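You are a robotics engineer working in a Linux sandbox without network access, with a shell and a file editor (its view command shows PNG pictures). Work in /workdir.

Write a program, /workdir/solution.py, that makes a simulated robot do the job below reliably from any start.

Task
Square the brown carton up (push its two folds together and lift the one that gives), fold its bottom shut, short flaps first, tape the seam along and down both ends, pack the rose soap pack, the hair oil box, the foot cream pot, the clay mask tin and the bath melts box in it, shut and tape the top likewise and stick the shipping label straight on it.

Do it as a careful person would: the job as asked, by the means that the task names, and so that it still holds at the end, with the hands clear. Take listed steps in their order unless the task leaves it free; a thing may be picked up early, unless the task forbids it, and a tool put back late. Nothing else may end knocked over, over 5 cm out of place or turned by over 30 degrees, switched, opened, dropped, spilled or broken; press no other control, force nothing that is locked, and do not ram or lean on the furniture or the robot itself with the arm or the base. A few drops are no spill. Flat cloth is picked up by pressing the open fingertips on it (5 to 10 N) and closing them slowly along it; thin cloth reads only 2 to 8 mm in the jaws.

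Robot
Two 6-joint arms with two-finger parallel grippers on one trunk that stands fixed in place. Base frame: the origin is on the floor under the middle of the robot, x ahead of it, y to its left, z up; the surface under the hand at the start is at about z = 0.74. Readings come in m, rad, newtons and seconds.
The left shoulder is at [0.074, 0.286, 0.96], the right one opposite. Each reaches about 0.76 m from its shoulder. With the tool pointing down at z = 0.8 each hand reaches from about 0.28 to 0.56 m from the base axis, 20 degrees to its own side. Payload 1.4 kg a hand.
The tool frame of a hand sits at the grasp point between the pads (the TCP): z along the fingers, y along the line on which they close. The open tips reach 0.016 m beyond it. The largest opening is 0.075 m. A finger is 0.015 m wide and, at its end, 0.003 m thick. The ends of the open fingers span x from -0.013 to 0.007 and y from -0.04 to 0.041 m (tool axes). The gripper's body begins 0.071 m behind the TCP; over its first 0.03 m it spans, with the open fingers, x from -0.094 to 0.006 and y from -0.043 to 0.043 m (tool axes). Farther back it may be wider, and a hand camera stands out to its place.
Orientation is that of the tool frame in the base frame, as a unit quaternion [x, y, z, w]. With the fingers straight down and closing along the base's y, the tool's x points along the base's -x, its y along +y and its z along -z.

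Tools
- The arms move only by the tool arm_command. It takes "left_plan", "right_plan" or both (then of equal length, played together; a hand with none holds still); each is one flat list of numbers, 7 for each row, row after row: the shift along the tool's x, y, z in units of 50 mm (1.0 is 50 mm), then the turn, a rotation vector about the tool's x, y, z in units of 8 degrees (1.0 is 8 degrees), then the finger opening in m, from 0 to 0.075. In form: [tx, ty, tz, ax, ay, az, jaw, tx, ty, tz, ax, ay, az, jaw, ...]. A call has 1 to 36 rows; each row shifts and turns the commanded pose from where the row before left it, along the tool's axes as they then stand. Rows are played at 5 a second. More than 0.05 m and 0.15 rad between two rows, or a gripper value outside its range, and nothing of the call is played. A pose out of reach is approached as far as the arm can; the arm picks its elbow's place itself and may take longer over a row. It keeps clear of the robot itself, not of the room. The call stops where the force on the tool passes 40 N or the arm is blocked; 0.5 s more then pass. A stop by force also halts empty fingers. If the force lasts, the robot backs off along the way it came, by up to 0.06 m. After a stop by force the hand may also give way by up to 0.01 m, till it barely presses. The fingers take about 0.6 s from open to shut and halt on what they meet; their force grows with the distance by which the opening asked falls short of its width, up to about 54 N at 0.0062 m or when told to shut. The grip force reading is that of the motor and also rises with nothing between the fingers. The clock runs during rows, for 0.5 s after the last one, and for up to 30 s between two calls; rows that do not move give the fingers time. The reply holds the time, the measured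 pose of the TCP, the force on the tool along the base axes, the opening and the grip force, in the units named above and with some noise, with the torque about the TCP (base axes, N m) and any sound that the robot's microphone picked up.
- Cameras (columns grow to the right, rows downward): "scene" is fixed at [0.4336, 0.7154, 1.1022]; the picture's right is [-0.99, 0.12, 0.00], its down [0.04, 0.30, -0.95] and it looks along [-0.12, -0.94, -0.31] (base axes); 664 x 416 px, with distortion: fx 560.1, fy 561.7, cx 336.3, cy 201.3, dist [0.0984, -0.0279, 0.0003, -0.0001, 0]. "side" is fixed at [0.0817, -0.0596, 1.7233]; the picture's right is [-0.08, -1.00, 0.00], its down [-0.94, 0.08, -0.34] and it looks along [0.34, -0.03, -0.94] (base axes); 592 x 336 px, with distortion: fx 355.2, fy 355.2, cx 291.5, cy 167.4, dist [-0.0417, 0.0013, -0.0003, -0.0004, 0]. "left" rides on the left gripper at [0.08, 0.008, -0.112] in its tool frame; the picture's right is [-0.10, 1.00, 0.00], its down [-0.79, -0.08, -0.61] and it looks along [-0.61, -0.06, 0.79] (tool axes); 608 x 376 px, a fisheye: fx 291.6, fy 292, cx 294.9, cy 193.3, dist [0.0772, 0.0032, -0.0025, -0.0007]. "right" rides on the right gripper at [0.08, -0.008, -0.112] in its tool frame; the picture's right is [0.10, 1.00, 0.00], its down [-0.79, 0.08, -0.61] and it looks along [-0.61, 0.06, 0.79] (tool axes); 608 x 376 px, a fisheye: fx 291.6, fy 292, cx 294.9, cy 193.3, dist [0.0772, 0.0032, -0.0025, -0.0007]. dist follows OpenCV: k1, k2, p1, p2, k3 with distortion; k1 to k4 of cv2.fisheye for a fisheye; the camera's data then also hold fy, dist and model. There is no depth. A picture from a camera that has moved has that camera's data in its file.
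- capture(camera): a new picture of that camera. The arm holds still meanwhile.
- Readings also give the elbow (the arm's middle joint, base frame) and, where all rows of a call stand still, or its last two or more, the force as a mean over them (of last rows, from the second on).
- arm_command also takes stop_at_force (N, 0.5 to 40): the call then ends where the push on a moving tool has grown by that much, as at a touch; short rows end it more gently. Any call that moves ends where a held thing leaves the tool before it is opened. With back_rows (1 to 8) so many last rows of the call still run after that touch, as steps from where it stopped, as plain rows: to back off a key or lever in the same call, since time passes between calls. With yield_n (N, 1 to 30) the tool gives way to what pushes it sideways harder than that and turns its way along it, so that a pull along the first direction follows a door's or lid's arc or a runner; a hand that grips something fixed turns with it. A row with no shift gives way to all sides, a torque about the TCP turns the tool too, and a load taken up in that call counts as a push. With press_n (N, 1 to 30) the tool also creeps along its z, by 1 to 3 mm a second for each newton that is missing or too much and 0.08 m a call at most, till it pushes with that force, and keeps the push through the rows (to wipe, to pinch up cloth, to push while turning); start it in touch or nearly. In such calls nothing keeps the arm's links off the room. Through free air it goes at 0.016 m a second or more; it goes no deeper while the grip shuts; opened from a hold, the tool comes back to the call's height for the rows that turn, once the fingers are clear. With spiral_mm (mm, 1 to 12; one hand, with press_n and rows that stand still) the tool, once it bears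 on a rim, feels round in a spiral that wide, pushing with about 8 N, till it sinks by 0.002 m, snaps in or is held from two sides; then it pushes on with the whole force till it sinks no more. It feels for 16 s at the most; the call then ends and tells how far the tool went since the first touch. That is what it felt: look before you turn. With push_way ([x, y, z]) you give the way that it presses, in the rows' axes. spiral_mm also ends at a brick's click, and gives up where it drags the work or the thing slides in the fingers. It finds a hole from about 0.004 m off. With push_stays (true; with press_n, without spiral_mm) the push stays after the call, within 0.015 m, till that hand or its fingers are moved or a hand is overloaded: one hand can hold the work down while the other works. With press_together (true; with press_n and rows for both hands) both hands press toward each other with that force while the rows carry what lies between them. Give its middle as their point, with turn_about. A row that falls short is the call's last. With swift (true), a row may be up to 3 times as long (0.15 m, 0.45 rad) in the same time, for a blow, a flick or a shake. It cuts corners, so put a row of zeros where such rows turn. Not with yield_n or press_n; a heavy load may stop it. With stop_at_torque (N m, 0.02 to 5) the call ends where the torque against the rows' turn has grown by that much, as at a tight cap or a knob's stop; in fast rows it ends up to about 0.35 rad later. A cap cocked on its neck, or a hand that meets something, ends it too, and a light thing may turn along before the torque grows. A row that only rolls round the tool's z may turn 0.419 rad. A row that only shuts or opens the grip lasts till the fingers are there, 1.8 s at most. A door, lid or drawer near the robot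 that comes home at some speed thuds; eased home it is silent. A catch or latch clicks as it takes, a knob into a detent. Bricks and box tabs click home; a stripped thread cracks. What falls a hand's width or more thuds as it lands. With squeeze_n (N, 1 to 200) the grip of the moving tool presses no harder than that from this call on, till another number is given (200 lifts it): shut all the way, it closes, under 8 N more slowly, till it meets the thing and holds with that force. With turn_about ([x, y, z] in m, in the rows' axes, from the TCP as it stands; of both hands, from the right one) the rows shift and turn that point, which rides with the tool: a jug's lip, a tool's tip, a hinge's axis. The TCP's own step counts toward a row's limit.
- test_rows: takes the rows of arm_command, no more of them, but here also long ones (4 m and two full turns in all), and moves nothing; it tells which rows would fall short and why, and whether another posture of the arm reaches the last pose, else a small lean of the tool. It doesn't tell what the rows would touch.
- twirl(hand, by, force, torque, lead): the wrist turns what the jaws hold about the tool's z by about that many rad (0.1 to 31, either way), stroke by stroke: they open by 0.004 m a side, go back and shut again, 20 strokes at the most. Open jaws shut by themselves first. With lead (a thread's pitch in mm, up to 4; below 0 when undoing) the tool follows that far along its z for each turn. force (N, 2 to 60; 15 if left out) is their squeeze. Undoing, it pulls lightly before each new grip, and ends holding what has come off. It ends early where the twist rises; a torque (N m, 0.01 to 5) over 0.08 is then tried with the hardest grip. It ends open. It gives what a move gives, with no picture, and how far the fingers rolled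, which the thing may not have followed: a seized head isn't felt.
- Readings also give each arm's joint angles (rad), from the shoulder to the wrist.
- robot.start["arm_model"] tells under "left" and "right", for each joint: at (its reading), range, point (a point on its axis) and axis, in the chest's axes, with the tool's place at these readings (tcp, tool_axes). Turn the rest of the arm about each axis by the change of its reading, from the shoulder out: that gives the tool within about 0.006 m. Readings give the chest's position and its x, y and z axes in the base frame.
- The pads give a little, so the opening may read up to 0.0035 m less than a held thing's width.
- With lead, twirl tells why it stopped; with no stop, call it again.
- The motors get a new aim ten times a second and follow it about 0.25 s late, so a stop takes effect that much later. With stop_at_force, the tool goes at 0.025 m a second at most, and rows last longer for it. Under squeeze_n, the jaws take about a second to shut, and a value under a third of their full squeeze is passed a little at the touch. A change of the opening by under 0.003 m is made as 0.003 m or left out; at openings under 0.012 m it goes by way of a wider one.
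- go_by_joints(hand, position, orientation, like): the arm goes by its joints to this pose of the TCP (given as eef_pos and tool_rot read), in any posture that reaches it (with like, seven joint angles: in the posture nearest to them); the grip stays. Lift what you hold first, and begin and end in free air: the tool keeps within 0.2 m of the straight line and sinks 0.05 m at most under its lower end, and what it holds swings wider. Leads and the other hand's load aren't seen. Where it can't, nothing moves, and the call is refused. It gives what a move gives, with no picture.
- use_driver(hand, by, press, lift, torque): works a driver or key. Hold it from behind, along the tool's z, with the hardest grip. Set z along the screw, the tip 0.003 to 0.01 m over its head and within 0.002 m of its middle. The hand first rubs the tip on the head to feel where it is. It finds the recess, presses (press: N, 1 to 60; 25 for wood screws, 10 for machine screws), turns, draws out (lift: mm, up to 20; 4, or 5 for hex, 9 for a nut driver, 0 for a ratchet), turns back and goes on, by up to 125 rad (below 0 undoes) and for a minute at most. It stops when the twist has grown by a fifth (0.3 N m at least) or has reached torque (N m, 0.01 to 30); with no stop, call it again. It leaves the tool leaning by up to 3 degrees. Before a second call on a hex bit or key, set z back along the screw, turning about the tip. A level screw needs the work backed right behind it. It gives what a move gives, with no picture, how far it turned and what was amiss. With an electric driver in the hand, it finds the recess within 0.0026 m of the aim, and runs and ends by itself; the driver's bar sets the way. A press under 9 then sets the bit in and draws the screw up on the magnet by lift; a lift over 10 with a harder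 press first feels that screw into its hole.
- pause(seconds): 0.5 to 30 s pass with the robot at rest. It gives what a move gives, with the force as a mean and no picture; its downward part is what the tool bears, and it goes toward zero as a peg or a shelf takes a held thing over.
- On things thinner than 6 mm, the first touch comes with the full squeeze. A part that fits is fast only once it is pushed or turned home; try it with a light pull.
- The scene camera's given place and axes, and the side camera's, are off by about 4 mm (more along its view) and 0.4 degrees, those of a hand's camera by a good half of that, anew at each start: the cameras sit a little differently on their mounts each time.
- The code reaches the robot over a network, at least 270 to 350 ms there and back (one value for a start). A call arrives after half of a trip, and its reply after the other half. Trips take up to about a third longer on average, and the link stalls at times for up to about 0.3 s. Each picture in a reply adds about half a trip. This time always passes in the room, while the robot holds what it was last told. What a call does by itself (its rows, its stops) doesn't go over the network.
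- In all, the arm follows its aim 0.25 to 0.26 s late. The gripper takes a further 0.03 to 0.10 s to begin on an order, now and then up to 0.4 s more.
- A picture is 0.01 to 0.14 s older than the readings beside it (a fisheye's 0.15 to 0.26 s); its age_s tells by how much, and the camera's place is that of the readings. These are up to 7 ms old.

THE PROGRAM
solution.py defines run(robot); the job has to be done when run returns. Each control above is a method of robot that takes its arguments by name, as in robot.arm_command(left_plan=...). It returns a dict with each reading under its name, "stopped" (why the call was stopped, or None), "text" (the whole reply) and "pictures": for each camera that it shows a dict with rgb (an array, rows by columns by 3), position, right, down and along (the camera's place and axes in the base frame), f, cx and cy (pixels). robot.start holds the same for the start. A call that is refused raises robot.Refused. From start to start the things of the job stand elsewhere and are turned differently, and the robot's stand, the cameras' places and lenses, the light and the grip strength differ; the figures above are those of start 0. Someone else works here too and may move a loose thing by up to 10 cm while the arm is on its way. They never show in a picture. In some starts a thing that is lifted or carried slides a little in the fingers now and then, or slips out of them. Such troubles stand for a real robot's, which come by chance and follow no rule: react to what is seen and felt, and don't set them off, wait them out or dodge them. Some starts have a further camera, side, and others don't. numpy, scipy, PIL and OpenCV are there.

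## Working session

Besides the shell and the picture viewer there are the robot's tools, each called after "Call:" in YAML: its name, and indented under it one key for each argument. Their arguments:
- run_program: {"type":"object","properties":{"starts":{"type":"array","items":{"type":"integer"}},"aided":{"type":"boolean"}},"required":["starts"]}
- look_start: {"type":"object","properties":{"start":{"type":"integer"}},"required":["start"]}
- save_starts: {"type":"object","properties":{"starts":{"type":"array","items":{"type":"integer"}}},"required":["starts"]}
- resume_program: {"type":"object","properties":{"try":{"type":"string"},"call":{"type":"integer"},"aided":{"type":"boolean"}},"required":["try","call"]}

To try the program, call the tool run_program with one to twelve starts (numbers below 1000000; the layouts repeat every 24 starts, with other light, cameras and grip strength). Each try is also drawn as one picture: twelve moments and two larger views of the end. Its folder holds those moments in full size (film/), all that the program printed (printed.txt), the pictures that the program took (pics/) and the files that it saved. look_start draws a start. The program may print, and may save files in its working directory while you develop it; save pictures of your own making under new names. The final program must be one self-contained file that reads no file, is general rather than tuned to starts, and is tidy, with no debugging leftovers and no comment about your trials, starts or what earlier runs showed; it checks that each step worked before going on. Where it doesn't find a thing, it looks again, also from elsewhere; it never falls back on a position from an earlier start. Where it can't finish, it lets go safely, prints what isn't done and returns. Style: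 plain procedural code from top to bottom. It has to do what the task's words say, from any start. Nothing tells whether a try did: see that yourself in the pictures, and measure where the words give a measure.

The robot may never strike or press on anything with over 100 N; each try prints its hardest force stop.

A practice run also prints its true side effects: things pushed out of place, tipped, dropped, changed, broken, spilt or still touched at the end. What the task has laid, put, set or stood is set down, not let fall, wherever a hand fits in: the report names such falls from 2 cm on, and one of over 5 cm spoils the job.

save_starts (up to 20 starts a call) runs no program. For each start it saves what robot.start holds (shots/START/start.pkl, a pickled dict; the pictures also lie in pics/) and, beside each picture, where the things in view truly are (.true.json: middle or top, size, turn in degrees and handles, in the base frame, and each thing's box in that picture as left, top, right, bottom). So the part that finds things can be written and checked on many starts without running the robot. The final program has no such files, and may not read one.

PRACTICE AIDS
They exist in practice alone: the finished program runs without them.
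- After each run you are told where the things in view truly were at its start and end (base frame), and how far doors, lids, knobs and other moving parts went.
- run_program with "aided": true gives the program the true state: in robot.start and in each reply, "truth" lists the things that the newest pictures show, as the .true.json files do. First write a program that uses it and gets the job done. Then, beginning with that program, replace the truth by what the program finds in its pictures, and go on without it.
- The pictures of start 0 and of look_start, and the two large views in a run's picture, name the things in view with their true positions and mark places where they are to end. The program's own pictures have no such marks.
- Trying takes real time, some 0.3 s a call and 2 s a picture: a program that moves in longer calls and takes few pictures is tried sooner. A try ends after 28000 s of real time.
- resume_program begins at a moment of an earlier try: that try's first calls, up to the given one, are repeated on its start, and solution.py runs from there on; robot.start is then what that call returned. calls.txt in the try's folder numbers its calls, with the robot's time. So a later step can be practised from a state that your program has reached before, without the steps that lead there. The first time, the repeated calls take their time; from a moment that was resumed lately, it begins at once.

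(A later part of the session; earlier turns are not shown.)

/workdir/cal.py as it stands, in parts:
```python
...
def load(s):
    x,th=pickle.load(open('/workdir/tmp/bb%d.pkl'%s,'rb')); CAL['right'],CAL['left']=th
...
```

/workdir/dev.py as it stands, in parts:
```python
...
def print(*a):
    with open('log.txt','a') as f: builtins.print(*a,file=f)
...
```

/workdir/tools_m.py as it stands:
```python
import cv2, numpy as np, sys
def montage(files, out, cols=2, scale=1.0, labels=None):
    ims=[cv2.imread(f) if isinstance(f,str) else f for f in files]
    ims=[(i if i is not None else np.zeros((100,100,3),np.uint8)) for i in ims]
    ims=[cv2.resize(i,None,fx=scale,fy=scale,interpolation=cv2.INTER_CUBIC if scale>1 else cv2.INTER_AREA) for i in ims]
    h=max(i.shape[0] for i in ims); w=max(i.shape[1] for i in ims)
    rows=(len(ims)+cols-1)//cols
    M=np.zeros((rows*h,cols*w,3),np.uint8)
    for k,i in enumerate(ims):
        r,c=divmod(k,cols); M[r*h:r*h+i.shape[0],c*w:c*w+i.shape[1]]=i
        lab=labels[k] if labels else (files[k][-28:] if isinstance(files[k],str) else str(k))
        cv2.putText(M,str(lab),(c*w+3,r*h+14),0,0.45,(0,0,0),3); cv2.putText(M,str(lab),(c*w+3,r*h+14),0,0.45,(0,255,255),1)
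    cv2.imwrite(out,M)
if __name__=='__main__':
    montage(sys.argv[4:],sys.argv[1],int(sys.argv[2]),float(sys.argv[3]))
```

```bash
cd /workdir; cat cal.py geo.py fitter.py sheet.py crop.py last.sh; for k in 020 027 033 038; do echo "#### $k"; cat runs/${k}_start3/solution.py; done
```

```text
import numpy as np, pickle
from kin import *
SAG=np.array([0,0,0,0.3,0.4,0.1])
def gravity(h,q):
    p,R,P,A=fk(h,q,True)
    ms=[(1,(P[1]+P[2])/2,1.4),(2,(P[2]+P[3])/2,1.0),(3,(P[3]+P[4])/2,0.45),(4,P[4],0.4),(5,p+R@[-0.03,0,-0.09],0.7)]
    return np.array([sum(np.cross(c-P[j],[0,0,-9.81*m])@A[j] for k,c,m in ms if k>=j) for j in range(6)])
CAL={}
def load(s):
    x,th=pickle.load(open('/workdir/tmp/bb%d.pkl'%s,'rb')); CAL['right'],CAL['left']=th
def true_of(h,q):
    t=CAL[h]; tau=gravity(h,q)
    dq=t[:6]+np.r_[0,t[17:22]*tau[1:]+t[22:27]*np.tanh(tau[1:]/0.05)]
    p,R=fk(h,q+np.radians(dq)); b=np.array([0.06,0.3 if h=='left' else -0.3,0.96]); Q=Rot.from_rotvec(np.radians([t[9],t[10],0])).as_matrix()
    return b+Q@(p-b)+t[6:9]/1000,Q@R
def to_true(h,p,R):
    q,_=ik(h,p,R); p0,R0=fk(h,q); p1,R1=true_of(h,q)
    return p+p1-p0,R1@R0.T@R
def to_read(h,p,R):
    a,A=np.array(p,float),R
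    for _ in range(4):
        b,B=to_true(h,a,A); a=a+p-b; A=R@B.T@A
    return a,A
MOUNT={'left':(np.array([0.08,0.008,-0.112]),np.array([[-0.10,1.00,0.00],[-0.79,-0.08,-0.61],[-0.61,-0.06,0.79]]))}
def fixcam(h,c,p,R):
    P,Q=to_true(h,p,R); t=CAL[h]; c=dict(c); M=Q@Rot.from_rotvec(np.radians(t[14:17])).as_matrix()@R.T
    c['position']=P+Q@(R.T@(c['position']-p)+t[11:14]/1000)
    for k in('right','down','along'): c[k]=M@c[k]
    return c
def mount(h):
    r=pickle.load(open('/workdir/shots/3/start.pkl','rb')); c=r['pictures'][h]; R=Rot.from_quat(r[h+'_tool_rot']).as_matrix()
    return R.T@(c['position']-r[h+'_eef_pos']),np.array([c['right'],c['down'],c['along']])@R
MNT={h:mount(h) for h in('left','right')}
def fixpic(h,c):
    t,M=MNT[h]; R=Rot.from_matrix(np.array([c['right'],c['down'],c['along']]).T@M).as_matrix()
    return fixcam(h,c,c['position']-R@t,R)
import numpy as np, cv2, json
from scipy.spatial.transform import Rotation as Rot
def loadpic(base):
    d=json.load(open(base+'.json'))
    for k in('position','right','down','along','dist'):
        if k in d: d[k]=np.array(d[k],float)
    d['rgb']=cv2.imread(base+'.png')[:,:,::-1].copy()
    return d
def camR(c): return np.array([c['right'],c['down'],c['along']],float)
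def project(c,P):
    P=np.asarray(P,float); X=(P-c['position'])@camR(c).T
    k=c['dist']
    if c['model']=='fisheye':
        r=np.hypot(X[...,0],X[...,1])+1e-12; th=np.arctan2(r,X[...,2]); t2=th*th
        s=th*(1+t2*(k[0]+t2*(k[1]+t2*(k[2]+t2*k[3]))))/r
        x,y=X[...,0]*s,X[...,1]*s
    else:
        z=np.maximum(X[...,2],1e-3); a,b=X[...,0]/z,X[...,1]/z; r2=np.minimum(a*a+b*b,2.0)
        s=1+r2*(k[0]+r2*(k[1]+r2*k[4]))
        x=a*s+2*k[2]*a*b+k[3]*(r2+2*a*a); y=b*s+k[2]*(r2+2*b*b)+2*k[3]*a*b
    return np.stack([c['f']*x+c['cx'],c['fy']*y+c['cy']],-1)
def rays(c,uv):
    uv=np.asarray(uv,float); x=(uv[...,0]-c['cx'])/c['f']; y=(uv[...,1]-c['cy'])/c['fy']; k=c['dist']
    if c['model']=='fisheye':
        rd=np.hypot(x,y)+1e-12; th=rd.copy()
        for _ in range(8):
            t2=th*th; th=rd/(1+t2*(k[0]+t2*(k[1]+t2*(k[2]+t2*k[3]))))
        d=np.stack([x/rd*np.sin(th),y/rd*np.sin(th),np.cos(th)],-1)
    else:
        a,b=x.copy(),y.copy()
        for _ in range(8):
            r2=a*a+b*b; s=1+r2*(k[0]+r2*(k[1]+r2*k[4]))
            a,b=(x-2*k[2]*a*b-k[3]*(r2+2*a*a))/s,(y-k[2]*(r2+2*b*b)-2*k[3]*a*b)/s
        d=np.stack([a,b,np.ones_like(a)],-1); d/=np.linalg.norm(d,axis=-1,keepdims=True)
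    return d@camR(c)
def onz(c,uv,z):
    d=rays(c,uv); return c['position']+d*((z-c['position'][2])/d[...,2])[...,None]
def ortho(c,z,x0=0.1,x1=0.85,y0=-0.75,y1=0.45,res=0.001):
    xs=np.arange(x1,x0,-res); ys=np.arange(y1,y0,-res)
    P=np.stack([*np.meshgrid(xs,ys,indexing='ij'),np.full((len(xs),len(ys)),z)],-1)
    uv=project(c,P).astype(np.float32)
    return cv2.remap(c['rgb'],uv[...,0],uv[...,1],cv2.INTER_CUBIC)
def triang(cs,uvs):
    A=np.zeros((3,3));b=np.zeros(3)
    for c,uv in zip(cs,uvs):
        d=rays(c,np.array(uv,float)); M=np.eye(3)-np.outer(d,d); A+=M; b+=M@c['position']
    p=np.linalg.solve(A,b)
    return p,[np.round(project(c,p)-uv,1) for c,uv in zip(cs,uvs)]
import numpy as np, cv2
from scipy.ndimage import map_coordinates
from geo import *
from kin import *
CHANNELS=np.array([[0.2,0.2,0.2],[2.0,-2.0,0.0],[0.0,1.2,-1.2]])
def prep(c):
    if 'log' not in c:
        c['log']=np.log(cv2.GaussianBlur(c['rgb'].astype(np.float32),(0,0),0.7)+10)@CHANNELS.T.astype(np.float32)
    if 'free' not in c: c['free']=np.ones(c['rgb'].shape[:2],np.uint8)
    return c
def blot(c,parts,grow=3):
    m=np.zeros(c['rgb'].shape[:2],np.uint8)
    for P in parts:
        P=np.vstack([P,((P[:,None]+P)/2).reshape(-1,3)]); P=P[(P-c['position'])@c['along']>0.005]
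        if len(P)>2: cv2.fillConvexPoly(m,cv2.convexHull(project(c,P).clip(-3000,3000).astype(np.int32)),1)
    c['free']=prep(c)['free']&(1-cv2.dilate(m,np.ones((2*grow+1,)*2,np.uint8)))
def sample(im,uv):
    s=uv.shape[:-1]; uv=uv.reshape(s[0],-1,2).astype(np.float32)
    return cv2.remap(im,uv[...,0],uv[...,1],cv2.INTER_LINEAR if im.dtype==np.float32 else cv2.INTER_NEAREST).reshape(s+im.shape[2:])
def hidden(eye,P,faces,slack=0.004):
    out=np.zeros(len(P),bool); d=P-eye
    for F in faces:
        n=np.cross(F[1]-F[0],F[2]-F[0]); n=n/np.linalg.norm(n); t=((F[0]-eye)@n)/(d@n+1e-12); X=eye+d*t[:,None]
        side=np.cross(n,np.roll(F,-1,0)-F); side/=np.linalg.norm(side,axis=1,keepdims=True)
        out|=(t>0)&(t<1)&(np.abs((P-F[0])@n)>slack*0.3)&((1-t)*np.linalg.norm(d,axis=1)>slack)&((X@side.T-(F*side).sum(1)).min(1)>-0.0005)
    return out
def line(a,b,n): 
    t=(np.arange(n)+0.5)/n; return np.stack([a+(b-a)*t[:,None],np.tile((b-a)/np.linalg.norm(b-a),(n,1))],1)
def ring(c,r,n):
    t=np.arange(n)*2*np.pi/n; e=np.c_[np.cos(t),np.sin(t),0*t]
    return np.stack([np.array(c)+r*e,e[:,[1,0,2]]*[-1,1,0]],1)
def profile(c,S,reach):
    u=project(c,S[:,0]); t=project(c,S[:,0]+0.001*S[:,1])-u; t/=np.linalg.norm(t,axis=1,keepdims=True)+1e-9; n=t[:,::-1]*[1,-1]
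    o=np.arange(-reach-1.5,reach+1.6,0.5); G=u[:,None,None]+o[None,:,None,None]*n[:,None,None]+np.array([-2,-1,0,1,2.])[None,None,:,None]*t[:,None,None]
    v=sample(c['log'],G).mean(2); ok=sample(c['free'],G).min(2)
    g=np.linalg.norm(v[:,4:]-v[:,:-4],axis=2)*ok[:,4:]*ok[:,:-4]
    return u,n,o[2:-2],g,ok[:,len(o)//2]>0
def fit(pics,model,x0,sd,reaches=(10,6,4,2.5,2.5),camsd=None,x=None):
    x0=np.array(x0,float); x=x0.copy() if x is None else np.array(x,float); sd=np.array(sd,float); m=len(x)
    y=np.zeros((len(pics),6))
    for reach in reaches:
        obs=[]
        for k,c in enumerate(pics):
            cc=shifted(prep(c),y[k]); S,faces,keep=model(x,c['position']); keep=keep&~hidden(c['position'],S[:,0],faces)&((S[:,0]-c['position'])@c['along']>0.02)
            idx=np.where(keep)[0]
            if len(idx)==0: continue
            u,n,o,g,ok=profile(cc,S[idx],reach)
            pk=(g[:,1:-1]>=g[:,:-2])&(g[:,1:-1]>g[:,2:]); sc=np.minimum(g[:,1:-1],0.3)**0.7*pk*np.exp(-0.5*(o[1:-1]/reach*1.3)**2); b=sc.argmax(1)+1; r=np.arange(len(b))
            gm,ga,gb=g[r,b],g[r,b-1],g[r,b+1]; off=o[b]+0.25*(gb-ga)/np.maximum(2*gm-ga-gb,1e-6)
            w=np.clip((gm-0.025)/0.08,0,1)*ok*(sc.max(1)>0)
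            obs.append((k,idx,u+n*np.clip(off,-reach,reach)[:,None],n,w,ok))
        def res(v):
            out=[]
            for k,idx,u,n,w,ok in obs:
                cc=shifted(pics[k],v[m+6*k:m+6*k+6]) if camsd is not None else pics[k]
                out.append(((project(cc,model(v[:m],pics[k]['position'])[0][idx,0])-u)*n).sum(1))
            return np.concatenate(out)
        v=np.r_[x,y.ravel()] if camsd is not None else x; s=np.r_[sd,np.tile(camsd,len(pics))] if camsd is not None else sd; v0=np.r_[x0,np.zeros(len(v)-m)]
        W=np.concatenate([o[4] for o in obs]); r=res(v); J=np.array([(res(v+e*1e-3)-r)/1e-3 for e in np.diag(s)]).T; d=np.zeros(len(v))
        for _ in range(5):
            e=r+J@d; w=W/(1+(e/(0.3*reach))**2)/(0.8*reach)**2; A=J.T@(J*w[:,None])+np.eye(len(v))
            d=-np.linalg.solve(A,J.T@(r*w)+(v-v0)/s)
        v=v+d*s; x=v[:m]
        if camsd is not None: y=v[m:].reshape(-1,6)
    seen=np.concatenate([o[5] for o in obs])
    return x,dict(q=(W*(np.abs(e)<1.3)).sum()/max(1,seen.sum()),n=seen.sum(),sd=(np.sqrt(np.diag(np.linalg.inv(A)))*s)[:m],y=y)
def shifted(c,d):
    if not np.any(d): return c
    c=dict(c); Q=Rot.from_rotvec(d[3:]).as_matrix(); c['position']=c['position']+d[:3]
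    for k in('right','down','along'): c[k]=Q@c[k]
    return c
def overlay(c,model,x,s=1):
    im=cv2.resize(c['rgb'][:,:,::-1],None,fx=s,fy=s,interpolation=cv2.INTER_CUBIC); prep(c)
    S,faces,keep=model(x,c['position']); keep=keep&~hidden(c['position'],S[:,0],faces)&((S[:,0]-c['position'])@c['along']>0.02)
    if keep.any():
      u=project(c,S[keep,0]); ok=sample(c['free'],u[:,None])[:,0]
      for p,o in zip((u+0.5)*s-0.5,ok): cv2.circle(im,tuple(np.round(p*8).astype(int).clip(-30000,30000).tolist()),8,(0,0,255) if o else (255,0,0),-1,cv2.LINE_AA,3)
    return im
def boxfaces(x,y,z):
    P=boxpts(x,y,z); return [P[list(i)] for i in((0,1,3,2),(4,6,7,5),(0,4,5,1),(2,3,7,6),(0,2,6,4),(1,5,7,3))]
def cylinder(c,r,z0,z1,eye,n=32):
    c=np.array([c[0],c[1],0.]); d=(eye-c)*[1,1,0]; D=np.linalg.norm(d); d/=D; e=np.array([-d[1],d[0],0]); k=min(r/D,0.99)
    tang=[c+r*(k*d+s*np.sqrt(1-k*k)*e) for s in(1,-1)]
    a,b=ring(c+[0,0,z0],r,n),ring(c+[0,0,z1],r,n); front=(a[:,0]-c)@d>r*k
    S=np.vstack([a,b]+[line(t+[0,0,z0],t+[0,0,z1],5) for t in tang]); keep=np.r_[front|(eye[2]<z0),front|(eye[2]>z1),np.ones(10,bool)]
    q=ring(c,r*0.97,10)[:,0]; t0,t1=[c+(t-c)*0.95 for t in tang]
    return S,[q+[0,0,z0+0.001],q+[0,0,z1-0.001],np.array([t0+[0,0,z0],t1+[0,0,z0],t1+[0,0,z1],t0+[0,0,z1]])],keep
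def block(x,y,z,eye,n=(8,8,8),inner=True):
    B=(x,y,z); S=[];keep=[]
    for ax in range(3):
        i,j=(ax+1)%3,(ax+2)%3
        for a in(0,1):
            for b in(0,1):
                p=np.zeros((2,3)); p[:,ax]=B[ax]; p[:,i]=B[i][a]; p[:,j]=B[j][b]; S.append(line(p[0],p[1],n[ax]))
                va,vb=(eye[i]-B[i][a])*(2*a-1)>0,(eye[j]-B[j][b])*(2*b-1)>0; keep+=[(va or vb) if inner else va!=vb]*n[ax]
    return np.vstack(S),boxfaces(*[(a+0.001,b-0.001) for a,b in B]),np.array(keep)
def placed(parts,p,R):
    S=np.vstack([a[0] for a in parts])@R.T; S[:,0]+=p
    return S,[F@R.T+p for a in parts for F in a[1]],np.concatenate([a[2] for a in parts])
import sys,pickle,subprocess,numpy as np
from tools_m import montage
import os; os.path.exists("tmp/a.png") and os.remove("tmp/a.png")
a=sys.argv[1:]; d=a[0] if a[0].startswith('runs') else subprocess.check_output(['./last.sh',a[0]],text=True).strip()
P=pickle.load(open(d+'/pics.pkl','rb')); cols=int(a[1]); sc=float(a[2])
if len(a)>3: P=[p for p in P if p['name'] in a[3].split(',') or p['tag'].split()[0] in a[3].split(',')]
montage([np.clip(255*(p['rgb'][:,:,::-1]/255.)**0.8,0,255).astype(np.uint8) for p in P],'tmp/a.png',cols,sc,[p['tag'] for p in P])
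import sys,pickle,subprocess,numpy as np
from tools_m import montage
from geo import *
a=sys.argv[1:]; d=a[0] if a[0].startswith('runs') else subprocess.check_output(['./last.sh',a[0]],text=True).strip()
P=pickle.load(open(d+'/pics.pkl','rb')); cols=int(a[1]); sc=float(a[2]); c=np.array(eval(a[3])); w,h=eval(a[4])
if len(a)>5: P=[p for p in P if p['name'] in a[5].split(',') or p['tag'].split()[0] in a[5].split(',')]
ims=[]
for p in P:
    u=project(p,c); ims.append(np.clip(255*(cv2.getRectSubPix(p['rgb'],(w,h),(round(u[0])+0.5*(w%2==0),round(u[1])+0.5*(h%2==0)))[:,:,::-1]/255.)**0.8,0,255).astype(np.uint8))
montage(ims,'tmp/a.png',cols,sc,[p['tag'] for p in P])
#!/bin/bash
ls -d /workdir/runs/* | sort | tail -${1:-1} | head -1
#### 020
import sys; sys.path.insert(0,'/workdir')
from dev import *
def run(robot):
    init(robot); O=A([0.375,-0.105,0]); u=A([0,-1.,0]); v=A([1.,0,0])
    P=lambda s,z,t=-0.025:O+s*u+t*v+z*Z
    lean=lambda lam,phi:turn(v,lam)@tool([np.tan(np.radians(phi)),0,-1],[-1,0,0])
    def at(h,c,R,y,F=None):
        T=(c-R@[0.007,y,0.016],R); return T if F is None else loaded(h,T,c,F[0]*u+F[1]*Z)
    RL=lean(-30,15); RR=lean(28,22); w=0.012
    Lf=lambda s,z,F=None:at('left',P(s,z),RL,-0.003,F); Rt=lambda s,z,F=None:at('right',P(s,z),RR,w/2+0.003,F)
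    def N(th,F): t=np.radians(th); return Rt(0.105+0.15*np.cos(t),0.7437+0.15*np.sin(t),F)
    def K(th,d,lam=None,F=None,shift=0):
        t=np.radians(th); cs,cz=0.105+0.15*np.cos(t),0.7437+0.15*np.sin(t); z=cz+0.004-d
        lam=np.degrees(np.arcsin(d/0.075)) if lam is None else lam
        if th>90-lam: s=cs+(z-cz)/np.tan(t)+0.004/np.sin(t)
        else: s=cs+0.004*np.sin(t)-(cz-0.004*np.cos(t)-z)*np.tan(np.radians(lam))
        return at('right',P(s+shift,z),lean(lam,22),-0.0375,F)
    jgo('left',Lf(-0.114,0.88),jaw=0); jgo('right',Rt(0.262,0.86),jaw=w)
    go(left=Lf(-0.114,0.753),right=Rt(0.262,0.759)); show()
    move(left=Lf(-0.109,0.743,(0,-5)),right=Rt(0.262,0.7485,(0,-3)),step=0.005,keep=True); show('down'); cap('right'); cap('left')
    print(pose('left')[0]-Lf(-0.109,0.743)[0],pose('right')[0]-Rt(0.262,0.7485)[0])
    move(left=Lf(-0.107,0.743,(5,-6)),right=N(2,(-6,-3)),step=0.005,keep=True); show('in'); look()
    for th,F in((2,12),(6,12),(12,10),(20,7),(30,5),(45,4),(60,4)):
        move(left=Lf(-0.107,0.743,(F*0.8,-6)),right=N(th,(-F,-2)),step=0.01,keep=True); show('th %d'%th); look(); print(pose('right')[0]-N(th,None)[0])
    cap('right')
    move(right=[N(45,None),N(30,None),Rt(0.27,0.82)],step=0.015); show('back'); look()
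    go(right=K(20,0.016,25,None,0.02)+(0.075,)); cap('right')
    for th,d,lam,F in((20,0.016,25,2),(30,0.016,25,3),(45,0.018,22,3),(60,0.02,19,3)):
        move(right=K(th,d,lam,(-F,0)),step=0.01,keep=True); show('th %d'%th); look()
    for th in(75,90):
        move(right=K(th,0.02,None,(-4,-3 if th<80 else -8)),step=0.01,keep=True); show('th %d'%th); look()
    cap('scene'); rel('left',A([-0.02,0.06,0.06])); rel('left',A([-0.03,0.1,0.1]))
    for th,d,sh,F in((105,0.02,0,(-2,-8)),(120,0.018,0,(-1,-6)),(135,0.014,0.04,(0,-3)),(150,0.011,0.09,(0,-3)),(163,0.007,0.125,(0,-3))):
        move(right=K(th,d,None,F,sh),step=0.01,keep=True); show('th %d'%th); look()
    cap('scene')
    for th,d,sh in((150,0.011,0.09),(135,0.014,0.04),(120,0.014,0.02),(100,0.014,0.02)):
        move(right=K(th,d,None,None,sh),step=0.01,keep=True); show('th %d'%th); look()
    rel('right',A([0,-0.03,0.05])); show(); look(); S['r']=robot.pause(seconds=10); S['n']+=1; look(); cap('scene')
#### 027
import sys; sys.path.insert(0,'/workdir')
from steps import *
def run(robot):
    init(robot,n=72); c,yaw=tube(); u,v,_=turn(Z,yaw).T; c[2]=0
    jgo('right',(A([0.3,-0.45,0.98]),tool([0.3,-0.1,-1],[-1,0,0])),floor=0.93)
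    h0=c-0.048*v+0.895*Z; dn=-0.022*Z
    jgo('left',flap_pose(h0+dn,yaw,25,back=0.09),jaw=0.05); cap('left')
    go(left=flap_pose(h0+dn,yaw,25)); show('in'); look('left')
    go(left=flap_pose(h0,yaw,25)+(0.012,),step=0.005); show('up'); look('left')
    grip('left',0); show('pinch'); look(); cap('scene')
    y2=-58; c2=c+0.02*u; v2=turn(Z,y2)[:,1]; h1=c2+0.985*Z; h2=c2+0.0785*v2+0.911*Z
    for t in(0.25,0.5,0.75,1):
        go(left=flap_pose(h0+(h1-h0)*t+0.02*np.sin(np.pi*t)*Z,yaw+(y2-yaw)*max(0,2*t-1),25+85*t)); show('t %.2f'%t); look(); cap('scene')
    for t in(0.33,0.67,1):
        go(left=flap_pose(h1+(h2-h1)*t+0.012*np.sin(np.pi*t)*Z,y2,110-20*t)); show('down %.2f'%t); look(); cap('scene')
    grip('left',0.03); go(left=flap_pose(h2,y2,90,back=0.08)); show(); look(); cap('scene'); cap('left')
#### 033
import sys; sys.path.insert(0,'/workdir')
from steps import *
def run(robot):
    init(robot,n=121); yaw=-58; u,v,_=turn(Z,yaw).T; top=0.908
    h2=A([0.452,-0.107,0.912]); c=h2*[1,1,0]-0.0767*v
    RR=tool(-Z+0.45*v,-v)
    def pin(dev=0,up=0):
        Q=turn(Z,dev); return c+0.1067*u+0.0767*v+Q@(-0.0767*v)+(top+0.055+up)*Z,Q@RR
    jgo('right',pin(0,0.06),floor=0.995,jaw=0.05); go(right=pin()); grip('right',0); show('pinch'); look()
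    move(right=pin(8),keep=True); show('over'); look(); go(right=pin(0)); show('square'); look()
    grip('left',0.03); go(left=flap_pose(h2,yaw,90,back=0.08)); show('free'); look()
    RL=tool(u-Z,-u)
    def L1(s,z,k=1): return at('left',c-s*u+(top+z)*Z,RL,[0.007*k-0.008*(1-k),0,0.016])
    def arc(a,r): b=np.radians(a); return L1(0.1067-r*np.sin(b)+0.003*np.cos(b),r*np.cos(b)+0.003*np.sin(b),np.clip(a/45-0.5,0,1))
    go(left=[L1(0.15,0.1,0)+(0,),L1(0.13,0.06,0)]); show(); look()
    for aa in((0,15),(30,),(45,),(60,),(75,90)):
        move(left=[arc(a,0.06) for a in aa],step=0.015,keep=True); show('arc %d'%aa[-1]); look()
    cap('left'); up=L1(0.07,0.07); move(left=up,keep=True); look()
    move(left=[arc(90,0.05),arc(105,0.05),arc(120,0.05)],step=0.015,keep=True); show('120'); look(); cap('scene'); move(left=up,keep=True); look(); cap('left')
#### 038
import sys; sys.path.insert(0,'/workdir')
from steps import *
def run(robot):
    init(robot,n=169); yaw=-59; u,v,_=turn(Z,yaw).T; top=0.908; c=A([0.3835,-0.165,0])
    RL=tool(0.6*u-Z,-u); hl=c-0.1067*u+top*Z
    L=lambda a,r,F=4:fold('left',hl,u,RL,[0.007,0,0.016],a,r,F)
    up=L(45,0.07,0); go(left=up); move(left=[L(90,0.05),L(105,0.05)],step=0.015,keep=True); move(left=up,keep=True); look()
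    grip('right',0.03); rel('right',0.05*Z); c,yaw=box(); u,v,_=turn(Z,yaw).T
    RS=tool(1.1*u-Z,-u); RR=tool(-Z+0.18*v,-v); hg=c+0.1067*u+top*Z; hl=c-0.1067*u+top*Z; RL=tool(0.6*u-Z,-u)
    stop=lambda g,z=0,F=None:at('left',c-(0.1085+g)*u+(top-0.012+z)*Z,RS,[-0.008,0,0.016],F)
    go(left=[stop(0.02,0.08)+(0.05,),stop(0.01)]); move(left=stop(0),keep=True); show('stop')
    go(right=[at('right',hg+0.04*u+0.095*Z,RR,[0,0,0.016])+(0,),at('right',hg+0.025*u+0.06*Z,RR,[0,0,0.016])])
    Rt=lambda a,r,F=4:fold('right',hg,-u,RR,[0,0,0.016],a,r,F,0.005*v)
    aa=((0,1),(15,4),(30,5),(45,5),(60,5),(75,5),(90,4))
    move(right=[Rt(a,0.06,F) for a,F in aa],left=[stop(0,0,F*np.cos(np.radians(a))*u) for a,F in aa],step=0.015,keep=True); show('arc'); look()
    move(left=[stop(0.02),stop(0.02,0.06)+(0,),L(45,0.07,0),L(90,0.05)],right=[Rt(90,0.06),Rt(90,0.06),Rt(90,0.055),Rt(90,0.05)],keep=True); look()
    move(left=[L(105,0.05),L(122,0.05)],right=[Rt(105,0.05),Rt(126,0.05)],step=0.015,keep=True); show('deep'); look('right'); look(); pause(30); look()
    move(left=[L(90,0.05,0),L(45,0.07,0)],right=[Rt(90,0.05,0),Rt(45,0.08,0)],keep=True); look()
    move(left=(pose('left')[0]+0.06*Z-0.03*u,RL),right=(pose('right')[0]+0.06*Z,RR)); c,yaw=box()
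    two=long_flaps(c,yaw,0.912)
```

```bash
cd /workdir; for k in 040 041 042 043 044; do echo "#### $k"; cat runs/${k}_start3/solution.py; done; cat runs/044_start3/log.txt; cat ba2.py; cat ba.py
```

```text
#### 040
import sys; sys.path.insert(0,'/workdir')
from steps import *
def run(robot):
    init(robot,n=190); S['jaw']['right']=S['jaw']['left']=0; top=0.908; c,yaw=box(); u,v,_=turn(Z,yaw).T
    go(left=[(pose('left')[0]-0.06*u,pose('left')[1]),far_pinch(c,yaw,top,0,0.06)+(0.04,)])
    go(left=far_pinch(c,yaw,top,-8)); grip('left',0); show('pinch'); look()
    go(right=[chord(c,yaw,top,0.07,su=0.03),chord(c,yaw,top,0.05)]); look(); go(right=chord(c,yaw,top,0.0),step=0.015); show('chord'); look(); cap('scene'); cap('left')
    move(left=far_pinch(c,yaw,top,45),keep=True); show('roll'); look()
    RR=tool(-Z+0.9*v,-v); hr=c-0.0767*v+0.912*Z
    def near(a,r,F):
        k=np.clip(a/30-1,0,2)/2
        return fold('right',hr,v,RR,[0.007*k-0.008*(1-k),0,0.016],a,r,F,(-0.02+0.06*k)*u)
    move(right=[chord(c,yaw,top,0.03,-0.012),chord(c,yaw,top,0.095,-0.012,0.02,out=35)]); show('out'); look()
    move(left=far_pinch(c,yaw,top,60),keep=True); show('roll'); look()
    go(right=[near(-25,0.11,0),near(-25,0.065,0)]); look()
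    for aa in(((0,1),(15,3)),((30,4),),((45,5),),((60,5),),((75,6),),((92,10),)):
        move(right=[near(a,0.06,F) for a,F in aa],step=0.015,keep=True); show('arc %d'%aa[-1][0]); look()
    cap('scene'); grip('left',0.015); move(left=far_pinch(c,yaw,top,50,0.05)); look()
    go(left=[straddle(c,yaw,top,0.08,-0.13)+(0.05,),straddle(c,yaw,top,0.07,-0.07)]); 
    T=straddle(c,yaw,top,0.06,-0.07); move(left=[(T[0]+0.03*v,T[1]),(T[0]+0.02*v-0.02*Z,T[1]),straddle(c,yaw,top,0,-0.07,F=-20*Z)],step=0.015); show('straddle'); look()
    move(right=[near(80,0.06,0),near(40,0.1,0)]); show(); look(); cap('scene'); cap('right'); cap('left')
#### 041
import sys; sys.path.insert(0,'/workdir')
from steps import *
def run(robot):
    init(robot,n=213); S['jaw']['right']=S['jaw']['left']=0; top=0.908; c,yaw=box(); u,v,_=turn(Z,yaw).T
    T=far_right(c,yaw,top,50); go(right=[(T[0]+0.03*Z,T[1]),T]); move(right=far_right(c,yaw,top,60),keep=True); show('on'); look()
    grip('left',0.012); move(left=far_pinch(c,yaw,top,60,0.05)); look()
    move(right=[far_right(c,yaw,top,75,F=5),far_right(c,yaw,top,90,F=20)],keep=True,step=0.01); show('down'); c,yaw=box(); cap('scene')
    T=near_left(c,yaw,top,-15); go(left=[(T[0]+0.06*Z-0.04*u,T[1],0.05),(T[0]+0.035*Z,T[1]),T]); look()
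    for aa in(((0,1),(15,2)),((30,3),),((45,4),),((60,5),),((75,6),),((90,20),)):
        move(left=[near_left(c,yaw,top,a,F=F) for a,F in aa],step=0.015,keep=True); show('arc %d'%aa[-1][0]); look()
    T=far_right(c,yaw,top,90); move(right=(T[0]+0.08*Z,T[1])); show(); c,yaw=box(); cap('scene'); cap('right'); cap('left')
#### 042
import sys; sys.path.insert(0,'/workdir')
from steps import *
def run(robot):
    init(robot,n=225); S['jaw']['right']=0; top=0.908; c,yaw=box(); u,v,_=turn(Z,yaw).T
    move(right=press(c,yaw,top,1,90,0.045,9)); show('lighter'); look()
    go(left=[far_pinch(c,yaw,top,60,0.07),near_pinch(c,yaw,top,0,0.07)+(0.04,),near_pinch(c,yaw,top,0)]); grip('left',0); show('pinch'); look()
    for a in(15,30,45,62):
        move(left=near_pinch(c,yaw,top,a),keep=True); show('roll %d'%a); look(); print(S['r']['left_torque'])
    cap('scene')
    T=press(c,yaw,top,-1,50); U=press(c,yaw,top,1,50)
    go(right=[(U[0]+0.03*Z,U[1]),(T[0]+0.03*Z,T[1]),T]); show('on'); look()
    grip('left',0.012); move(left=near_pinch(c,yaw,top,58,0.05)); look()
    move(right=[press(c,yaw,top,-1,75,F=5),press(c,yaw,top,-1,90,F=10)],keep=True,step=0.01); show('down'); c,yaw=box(); cap('scene')
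    move(right=[press(c,yaw,top,-1,60),press(c,yaw,top,-1,30,0.1)]); c,yaw=box(); cap('right')
    go(left=[straddle(c,yaw,top,0.06,-0.15)+(0.05,),straddle(c,yaw,top,0.055,-0.08)]); 
    move(left=straddle(c,yaw,top,0,-0.08,F=-18*Z),step=0.012); show('straddle'); c,yaw=box(); cap('scene'); cap('right'); cap('left')
#### 043
import sys; sys.path.insert(0,'/workdir')
from steps import *
def run(robot):
    init(robot,n=262); top=0.914; c=A([0.38,-0.174,0]); yaw=-56
    T=pose('right'); go(right=(A([0.33,-0.36,1.0]),tool([0.4,0,-1],[-1,0,0]))); take_gun(); c,yaw=box()
    Rl=lambda *a:roller(c,yaw,*a)
    jgo('right',Rl(0.16,top+0.0,80),floor=0.9); go(right=Rl(0.14,top-0.05,97)); gshow('near',c,yaw); look(); cap('scene'); print(S['truth'].get('teal tape gun'))
    move(right=Rl(0.1205,top-0.05,97,(-6,0)),step=0.005,keep=True); gshow('press',c,yaw); look(); pause(2); print(S['r']['text'])
    for z in(-0.03,-0.01,0):
        move(right=Rl(0.1205,top+z,97,(-6,2)),step=0.007,keep=True); gshow('up',c,yaw)
    move(right=[Rl(0.1085+0.012*np.cos(b),top+0.012*np.sin(b),90,(-6*np.cos(b),-6*np.sin(b))) for b in(0.5,1,1.57)],step=0.007,keep=True); gshow('round',c,yaw); look()
    for s,al in((0.08,80),(0.05,80),(0.02,80)):
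        move(right=Rl(s,top+0.012,al,(-2,-8)),step=0.01,keep=True); gshow('along',c,yaw); look()
    cap('scene'); cap('right')
#### 044
import sys; sys.path.insert(0,'/workdir')
from steps import *
def run(robot):
    init(robot,n=298); top=0.914; c=A([0.379,-0.173,0]); yaw=-56; u,v,_=turn(Z,yaw).T; S['held']['right']=put(GUN_BALLS,inv(GG))
    Rl=lambda *a:roller(c,yaw,*a); S['cmd']['right']=Rl(0.02,top+0.012,80,(-2,-8))
    T=pose('left'); move(left=(T[0]+0.03*Z,T[1])); look()
    go(left=[side_hold(c,yaw,top,0.03,s=-0.08,sv=0.07)+(0,),side_hold(c,yaw,top,0.015)]); move(left=side_hold(c,yaw,top,0,15),keep=True); show('held'); look()
    for s,al in((-0.02,70),(-0.06,60),(-0.1085,50)):
        move(right=Rl(s,top+0.012,al,(-2,-8)),step=0.01,keep=True); gshow('along',c,yaw); look()
    move(right=[Rl(-0.1085-0.012*np.sin(b),top+0.012*np.cos(b),50-10*b,(6*np.sin(b),-6*np.cos(b))) for b in(0.5,1,1.57)],step=0.007,keep=True); gshow('round',c,yaw); look(); cap('scene')
    for z in(-0.02,-0.04,-0.06):
        move(right=Rl(-0.1205,top+z,30,(6,-2)),step=0.007,keep=True); gshow('down',c,yaw); cap('scene')
    for d,al in((0.0,40),(0.01,50),(0.02,60),(0.03,70),(0.05,70)):
        move(right=Rl(-0.1205-d,top-0.06,al),step=0.007,keep=True); gshow('cut',c,yaw); cap('scene')
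    look()
   carton [0.316, -0.217, 0.864] -56.0 90 bB=90 fB=90 lB=90 rB=90 lT=0 bW=90 lW=89
   SOUND ['heard: rip, rip']
   SOUND ['heard: rip']
[304] held t=401 | l 442 -135 921 F -1 4 22 w0.0 | r 391 -181 1121 F 1 0 6 w21.7
   carton [0.333, -0.252, 0.864] -67.0 90 bB=90 fB=90 lB=90 rB=90 bT=0 bW=90 lW=89
   SOUND ['heard: rip, rip']
[306] along t=404 | l 442 -134 921 F -2 4 21 w0.0 | r 350 -116 1119 F 0 0 9 w21.7
     roller suv [-0.036  0.012  0.923] alpha 72 axle z -0.056 [-0.3, 0.21, 0.01]
   carton [0.333, -0.252, 0.864] -67.0 90 bB=90 fB=90 lB=90 rB=90 bT=0 bW=90 lW=89
   SOUND ['heard: snap']
[308] along t=406 | l 442 -134 921 F -1 4 21 w0.0 | r 297 -60 1079 F 1 0 -3 w21.7
     roller suv [-0.084 -0.018  0.889] alpha 64 axle z 0.046 [0.12, 0.09, -0.02]
   carton [0.333, -0.252, 0.864] -67.0 90 bB=90 fB=90 lB=90 rB=90 bT=0 bW=90 lW=89
[310] along t=410 | l 442 -134 921 F -2 4 21 w0.0 | r 252 16 1067 F 0 -3 -6 w21.7
     roller suv [-0.155  0.     0.882] alpha 59 axle z -0.011 [0.15, 0.2, 0.02]
   carton [0.333, -0.252, 0.864] -67.0 90 bB=90 fB=90 lB=90 rB=90 bT=0 bW=90 lW=89
   CLOSE hands 0.010
[312] round t=413 | l 442 -135 921 F -2 4 21 w0.0 | r 241 28 1044 F 0 -1 -4 w21.7
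     roller suv [-0.079 -0.007  0.933] alpha 24 axle z -0.005 [0.23, 0.18, 0.04]
   carton [0.333, -0.252, 0.864] -67.0 90 bB=90 fB=90 lB=90 rB=90 bT=0 bW=90 lW=89
   CLOSE hands 0.003
[315] down t=416 | l 442 -135 921 F -2 3 21 w0.0 | r 238 40 1011 F 0 0 -1 w21.7
     roller suv [-0.09  -0.002  0.903] alpha 23 axle z -0.022 [0.29, 0.16, 0.07]
   CLOSE hands 0.005
[317] down t=418 | l 442 -135 921 F -2 4 20 w0.0 | r 239 39 992 F -1 0 -2 w21.7
     roller suv [-0.088 -0.002  0.885] alpha 23 axle z -0.025 [0.28, 0.19, 0.0]
[319] down t=420 | l 442 -135 921 F -2 4 20 w0.0 | r 239 40 972 F -1 0 -2 w21.7
     roller suv [-0.088 -0.001  0.865] alpha 23 axle z -0.025 [0.27, 0.12, 0.02]
[321] cut t=422 | l 442 -135 921 F -3 4 20 w0.0 | r 247 34 1000 F 0 2 -6 w21.7
     roller suv [-0.115  0.013  0.852] alpha 39 axle z -0.069 [0.28, 0.14, -0.01]
[323] cut t=424 | l 442 -135 921 F -3 4 21 w0.0 | r 256 19 1017 F 0 2 -4 w21.7
     roller suv [-0.124  0.011  0.848] alpha 48 axle z -0.060 [0.22, 0.08, -0.03]
[325] cut t=426 | l 442 -135 921 F -2 4 20 w0.0 | r 266 1 1033 F 0 3 -5 w21.7
     roller suv [-0.133  0.007  0.85 ] alpha 58 axle z -0.051 [0.23, 0.08, -0.01]
[327] cut t=428 | l 442 -135 921 F -2 4 21 w0.0 | r 280 -19 1042 F 0 3 -3 w21.7
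     roller suv [-0.139  0.005  0.849] alpha 67 axle z -0.040 [0.18, 0.04, -0.06]
[329] cut t=430 | l 442 -135 921 F -2 5 21 w0.0 | r 266 -2 1039 F 0 -2 -5 w21.7
     roller suv [-0.163  0.002  0.845] alpha 68 axle z -0.027 [0.2, 0.07, 0.09]
   carton [0.333, -0.252, 0.864] -67.0 90 bB=90 fB=90 lB=90 rB=90 bT=0 bW=90 lW=89
import re
src=open('/workdir/ba.py').read().split('def res(v,K)')[0].replace("K.append((i,*r,*(pts[q]-[0,0,0 if far[q] else 0.004]),*tan[q]))","K.append((i,*r,*(pts[q]-[0,0,0 if far[q] else 0.004]),*tan[q],q//12,far[q],*out[q]))")
exec(src)
sys.path.insert(0,'/workdir/tmp'); from fit import feats, joints
np.set_printoptions(precision=1,suppress=True,linewidth=220)
names=['off','base','baser','camt','camr','sag','lash']; SD=np.r_[[3]*6,[15]*3,[1]*2,[2]*3,[0.3]*3,0.1,0.2,0.5,1,1,[0.3]*5]
FF=np.array([np.hstack([feats(h,joints(r,h),c['position'])[0][n] for n in names]) for h,r,c in D]); nt=FF.shape[2]
H=np.array([h=='left' for h,r,c in D]).astype(int)
x,_=pickle.load(open('tmp/ba%d.pkl'%s,'rb'))
def res(v,K):
    x=v[:6*N].reshape(N,6); th=v[6*N:6*N+2*nt].reshape(2,nt); eo=v[6*N+2*nt:].reshape(2,6)
    Q=Rot.from_rotvec(x[:,3:]).as_matrix(); P=P0+x[:,:3]
    a=np.einsum('nij,nj->ni',Q[I],A); b=np.einsum('nij,nj->ni',Q[J],B); t=P[J]-P[I]; t/=np.linalg.norm(t,axis=1,keepdims=True)
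    na,nb=np.cross(t,a),np.cross(t,b); e=(np.cross(a,b)*t).sum(1)/np.sqrt((na**2).sum(1)+(nb**2).sum(1)+1e-4)*290
    k=K[:,0].astype(int); r=np.einsum('nij,nj->ni',Q[k],K[:,1:4]); X=K[:,4:7]+K[:,12:15]*eo[K[:,11].astype(int),K[:,10].astype(int)][:,None]*0.001
    n=np.cross(X-P[k],K[:,7:10]); n/=np.linalg.norm(n,axis=1,keepdims=True)
    d=x-np.einsum('nij,nj->ni',FF,th[H])
    return np.r_[e,(r*n).sum(1)*290*0.7,(d/[.001,.001,.001,.003,.003,.003]).ravel()*0.5,(th/SD).ravel()*0.5,eo.ravel()/5*0.5]
v=np.r_[x.ravel(),np.zeros(2*nt+12)]; K=measure(x,3)
sub=np.random.default_rng(0).random(len(I))<0.4; I,J,A,B=I[sub],J[sub],A[sub],B[sub]
for it in range(6):
    r=res(v,K); Jm=np.array([(res(v+1e-6*e,K)-r)/1e-6 for e in np.eye(len(v))]).T; w=1/(1+(r/0.5)**2)
    if it==0: w[len(I)+len(K):]=1
    w[-2*nt-12:]=1
    v=v-np.linalg.solve(Jm.T@(Jm*w[:,None]),Jm.T@(r*w))
x=v[:6*N].reshape(N,6); th=v[6*N:6*N+2*nt].reshape(2,nt); d=(x-np.einsum('nij,nj->ni',FF,th[H]))*([1000]*3+[57.3]*3)
print(np.median(np.abs(r[:len(I)])),np.median(np.abs(r[len(I):len(I)+len(K)]))); print(th); print('edge near/far',v[-12:].reshape(2,6)); print(np.linalg.norm(d[:,:3],axis=1)); print(np.linalg.norm(d[:,3:],axis=1))
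pickle.dump((x,th),open('tmp/bb%d.pkl'%s,'wb'))
import sys; sys.path.insert(0,'/workdir')
import pickle, itertools
from model import *; from tools_m import montage
from scipy.optimize import least_squares
from scipy.sparse import lil_matrix
from scipy.ndimage import map_coordinates, gaussian_filter
s=int(sys.argv[1]); D=pickle.load(open('runs/009_start%d/data.pkl'%s,'rb'))
T=truth(s); E=flat_edges(T['brown carton']['centre'],T['brown carton']['yaw']); E=[E[i] for i in(0,3,4,5,8,9)]
def shift(c,d):
    c=dict(c); Q=Rot.from_rotvec(d[3:]).as_matrix(); c['position']=c['position']+d[:3]
    for k in('right','down','along'): c[k]=Q@c[k]
    return c
C=[c for h,r,c in D]; N=len(C)
masks={}
for h in('left','right'):
    g=np.array([c['rgb'].max(2) for hh,r,c in D if hh==h]); m=(np.percentile(g,90,axis=0)<110).astype(np.uint8)
    masks[h]=1-cv2.dilate(m,np.ones((9,9),np.uint8))
M=[masks[h] for h,r,c in D]
sift=cv2.SIFT_create(contrastThreshold=0.02); F=[]
for c,m in zip(C,M):
    g=cv2.resize(cv2.cvtColor(c['rgb'],cv2.COLOR_RGB2GRAY),None,fx=1.5,fy=1.5,interpolation=cv2.INTER_CUBIC)
    k,d=sift.detectAndCompute(g,cv2.resize(m,(g.shape[1],g.shape[0])))
    uv=(np.array([p.pt for p in k])-0.25+0.5)/1.5-0.5; d=np.sqrt(d/d.sum(1,keepdims=True)); F.append((rays(c,uv),d.astype(np.float32)))
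I=[];J=[];A=[];B=[]
for i,j in itertools.combinations(range(N),2):
    S=F[i][1]@F[j][1].T; b=S.argmax(1); o=np.sort(S,1); ok=(np.sqrt(2-2*o[:,-1].clip(0,1))<0.72*np.sqrt(2-2*o[:,-2].clip(0,1)))&(S.argmax(0)[b]==np.arange(len(b)))
    a,bb=F[i][0][ok],F[j][0][b[ok]]; t=C[j]['position']-C[i]['position']; t=t/np.linalg.norm(t)
    e=np.abs(np.cross(a,bb)@t)<0.13
    if e.sum()>=8:
        idx=np.where(e)[0][:60]; I+=[i]*len(idx); J+=[j]*len(idx); A+=list(a[idx]); B+=list(bb[idx])
I,J,A,B=map(np.array,(I,J,A,B)); print(len(I),'matches',np.bincount(np.r_[I,J]))
P0=np.array([c['position'] for c in C])
CH=[gaussian_filter(np.log((c['rgb'][...,0]+8.)/(c['rgb'][...,1]+8.)),0.8) for c in C]
cen=np.mean([a for a,b in E],0)
pts=np.vstack([np.linspace(a,b,14)[1:-1] for a,b in E]); tan=np.vstack([[(b-a)/np.linalg.norm(b-a)]*12 for a,b in E]); out=np.cross(tan,[0,0,1]); out*=np.sign(((pts-cen)*out).sum(1))[:,None]
def measure(x,R):
    K=[]
    for i in range(N):
        c=shift(C[i],x[i]); u=project(c,pts); t=project(c,pts+0.002*tan)-u; t/=np.linalg.norm(t,axis=1,keepdims=True); n=t[:,::-1]*[1,-1]; n*=np.sign(((project(c,pts+0.002*out)-u)*n).sum(1))[:,None]
        o=np.arange(-R-3,R+3.1,0.5); G=u[:,None,None]+o[None,:,None,None]*n[:,None,None]+np.arange(-2,3)[None,None,:,None]*t[:,None,None]
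        v=map_coordinates(CH[i],[G[...,1],G[...,0]],order=1).mean(2); ok=map_coordinates(M[i].astype(float),[G[...,1],G[...,0]],order=0,cval=0).min(2)
        g=(v[:,:-8]-v[:,8:])*ok[:,:-8]*ok[:,8:]; k=g.argmax(1); gm=g.max(1)
        far=((pts-c['position'])*out).sum(1)>0
        for q in np.where((gm>0.06)&(ok[:,len(o)//2]>0))[0]:
            r=rays(C[i],u[q]+o[k[q]+4]*n[q]); K.append((i,*r,*(pts[q]-[0,0,0 if far[q] else 0.004]),*tan[q]))
    return np.array(K)
def res(v,K):
    x=v.reshape(N,6); Q=Rot.from_rotvec(x[:,3:]).as_matrix(); P=P0+x[:,:3]
    a=np.einsum('nij,nj->ni',Q[I],A); b=np.einsum('nij,nj->ni',Q[J],B); t=P[J]-P[I]; t/=np.linalg.norm(t,axis=1,keepdims=True)
    na,nb=np.cross(t,a),np.cross(t,b); e=(np.cross(a,b)*t).sum(1)/np.sqrt((na**2).sum(1)+(nb**2).sum(1)+1e-4)*290
    k=K[:,0].astype(int); r=np.einsum('nij,nj->ni',Q[k],K[:,1:4]); n=np.cross(K[:,4:7]-P[k],K[:,7:]); n/=np.linalg.norm(n,axis=1,keepdims=True)
    return np.r_[e,(r*n).sum(1)*290*0.7,(x/[.03,.03,.03,.15,.15,.15]).ravel()]
x=np.zeros((N,6))
for R,fs in((35,15),(25,8),(15,4),(8,2),(5,1),(3,0.6),(3,0.4)):
    K=measure(x,R); S=lil_matrix((len(I)+len(K)+6*N,6*N))
    for k in range(6):
        S[np.arange(len(I)),I*6+k]=1; S[np.arange(len(I)),J*6+k]=1; S[len(I)+np.arange(len(K)),K[:,0].astype(int)*6+k]=1
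    S[len(I)+len(K)+np.arange(6*N),np.arange(6*N)]=1
    v=x.ravel()
    from scipy.optimize._numdiff import approx_derivative
    for it in range(8):
        r=res(v,K); Jm=approx_derivative(lambda v:res(v,K),v,sparsity=S,abs_step=1e-6,method='2-point').toarray(); w=1/(1+(r/fs)**2); w[-6*N:]=fs**2
        v=v-np.linalg.solve(Jm.T@(Jm*w[:,None]),Jm.T@(r*w))
    x=v.reshape(N,6); print(R,np.median(np.abs(r[:len(I)])),np.median(np.abs(r[len(I):-6*N])))
w[-6*N:]=0.25; sd=np.sqrt(np.diag(np.linalg.inv(Jm.T@(Jm*w[:,None])))).reshape(N,6)*0.7
pickle.dump((x,sd),open('tmp/ba%d.pkl'%s,'wb'))
ims=[draw(shift(c,d),all_edges(T)) for c,d in zip(C,x)]
montage(ims[:18],'tmp/a.png',5,0.55); montage(ims[18:],'tmp/b.png',5,0.55)
```

View /workdir/start0/pics/000_scene.png

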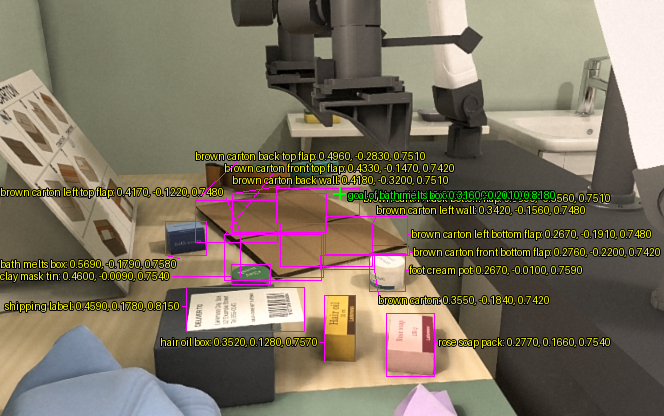

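```bash
cd /workdir; cat tmp/lay.py; cat model.py; python3 - <<'E'
import json
for t in json.load(open('shots/3/pics/000_side.true.json')) if True else []: print(t)
E
ls shots/3 shots/3/pics runs/044_start3 runs/044_start3/film
```

```text
import sys; sys.path.insert(0,'/workdir')
from model import *
from tools_m import montage
ims=[]
for s in range(24):
    T=truth(s); im=np.full((300,400,3),255,np.uint8)
    px=lambda p:(int((0.45-p[1])*340),int((0.85-p[0])*340))
    def dr(E,c):
        for a,b in E: cv2.line(im,px(a),px(b),c,1,cv2.LINE_AA)
    c=T['brown carton']; dr(flat_edges(c['centre'],c['yaw']),(0,80,160))
    for n,col in zip(['rose soap pack','hair oil box','foot cream pot','clay mask tin','bath melts box','shipping label'],[(200,0,255),(0,190,220),(120,120,120),(0,160,0),(255,0,0),(0,0,0)]):
        if n in T: dr(box_edges(T[n]['centre'],T[n]['size'],T[n]['yaw'],n[:4] in('foot','clay')),col)
    for n,t in T.items():
        if 'gun' in n: dr(box_edges(t['centre'],t['size'],t['yaw']),(160,160,0))
        if 'cloth' in n or 'towel' in n:
            if 'corners' in t: dr(list(zip(t['corners'],t['corners'][1:]+t['corners'][:1])),(200,200,200))
    for y in(0.3,-0.3): cv2.circle(im,px((0.06,y)),4,(0,0,0),-1); cv2.circle(im,px((0.06,y)),int(0.56*340),(220,220,220),1)
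    cv2.line(im,px((0.15,0.4)),px((0.15,-0.4)),(0,0,0),1)
    ims.append(im)
montage(ims,'tmp/a.png',5,1,[str(s) for s in range(24)])
import numpy as np, cv2, json
from geo import *
def truth(s,folder=None):
    T={}
    for c in ['scene','side','left','right']:
        try: d=json.load(open('shots/%d/pics/000_%s.true.json'%(s,c)))
        except: continue
        for t in d['things']: T[t['name']]=t
    if 'brown carton' not in T:
        t=T['brown carton inside']; a=np.radians(t['yaw']); T['brown carton']=dict(centre=[t['top'][0]-0.042*np.sin(a),t['top'][1]+0.042*np.cos(a),0.742],yaw=t['yaw'])
    return T
def flat_edges(c,yaw):
    a=np.radians(yaw); u=np.array([np.cos(a),np.sin(a),0]); v=np.array([-u[1],u[0],0]); c=np.array([c[0],c[1],0])
    P=lambda s,t,z:c+s*u+t*v+[0,0,z]
    zl=lambda s:0.7475+(s+0.105)/0.15*0.005 if s<0.045 else 0.7525
    poly=[(-0.105,-0.119),(0.042,-0.119),(0.045,-0.046),(0.048,-0.123),(0.255,-0.123),(0.255,0.123),(0.048,0.123),(0.045,0.046),(0.042,0.119),(-0.105,0.119)]
    pts=[P(s,t,zl(s)) for s,t in poly]
    return [(pts[i],pts[(i+1)%len(pts)]) for i in range(len(pts))]
def box_edges(c,size,yaw,round_=False):
    a=np.radians(yaw); u=np.array([np.cos(a),np.sin(a),0]); v=np.array([-u[1],u[0],0]); c=np.array(c)
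    if round_: pts=[c+size[0]/2*(np.cos(t)*u+np.sin(t)*v)+[0,0,size[2]/2] for t in np.linspace(0,2*np.pi,13)[:-1]]
    else: pts=[c+i*size[0]/2*u+j*size[1]/2*v+[0,0,size[2]/2] for i,j in((1,1),(1,-1),(-1,-1),(-1,1))]
    return [(pts[i],pts[(i+1)%len(pts)]) for i in range(len(pts))]
def all_edges(T):
    E=flat_edges(T['brown carton']['centre'],T['brown carton']['yaw'])
    for n in ['rose soap pack','hair oil box','foot cream pot','clay mask tin','bath melts box','shipping label']:
        if n in T: E+=box_edges(T[n]['centre'],T[n]['size'],T[n]['yaw'],n[:4] in('foot','clay'))
    return E
def draw(c,E,im=None,col=(0,0,255),s=1):
    if im is None: im=cv2.resize(c['rgb'][:,:,::-1],None,fx=s,fy=s,interpolation=cv2.INTER_CUBIC)
    for a,b in E:
        P=np.linspace(a,b,8)
        if ((P-c['position'])@c['along']).min()<0.01: continue
        uv=(project(c,P)+0.5)*s-0.5
        cv2.polylines(im,[np.round(uv*8).astype(np.int32)],False,col,1,cv2.LINE_AA,3)
    return im
time_s
things
runs/044_start3:
calls.pkl
calls.txt
film
film.png
log.txt
pics
pics.pkl
printed.txt
solution.py

runs/044_start3/film:
00_336s.png
01_354s.png
02_374s.png
03_414s.png
04_416s.png
05_418s.png
06_420s.png
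07_422s.png
08_424s.png
09_429s.png
10_431s.png
11_431s.png

shots/3:
pics
start.pkl

shots/3/pics:
000_left.json
000_left.png
000_left.true.json
000_right.json
000_right.png
000_right.true.json
000_scene.json
000_scene.png
000_scene.true.json
000_side.json
000_side.png
000_side.true.json
```

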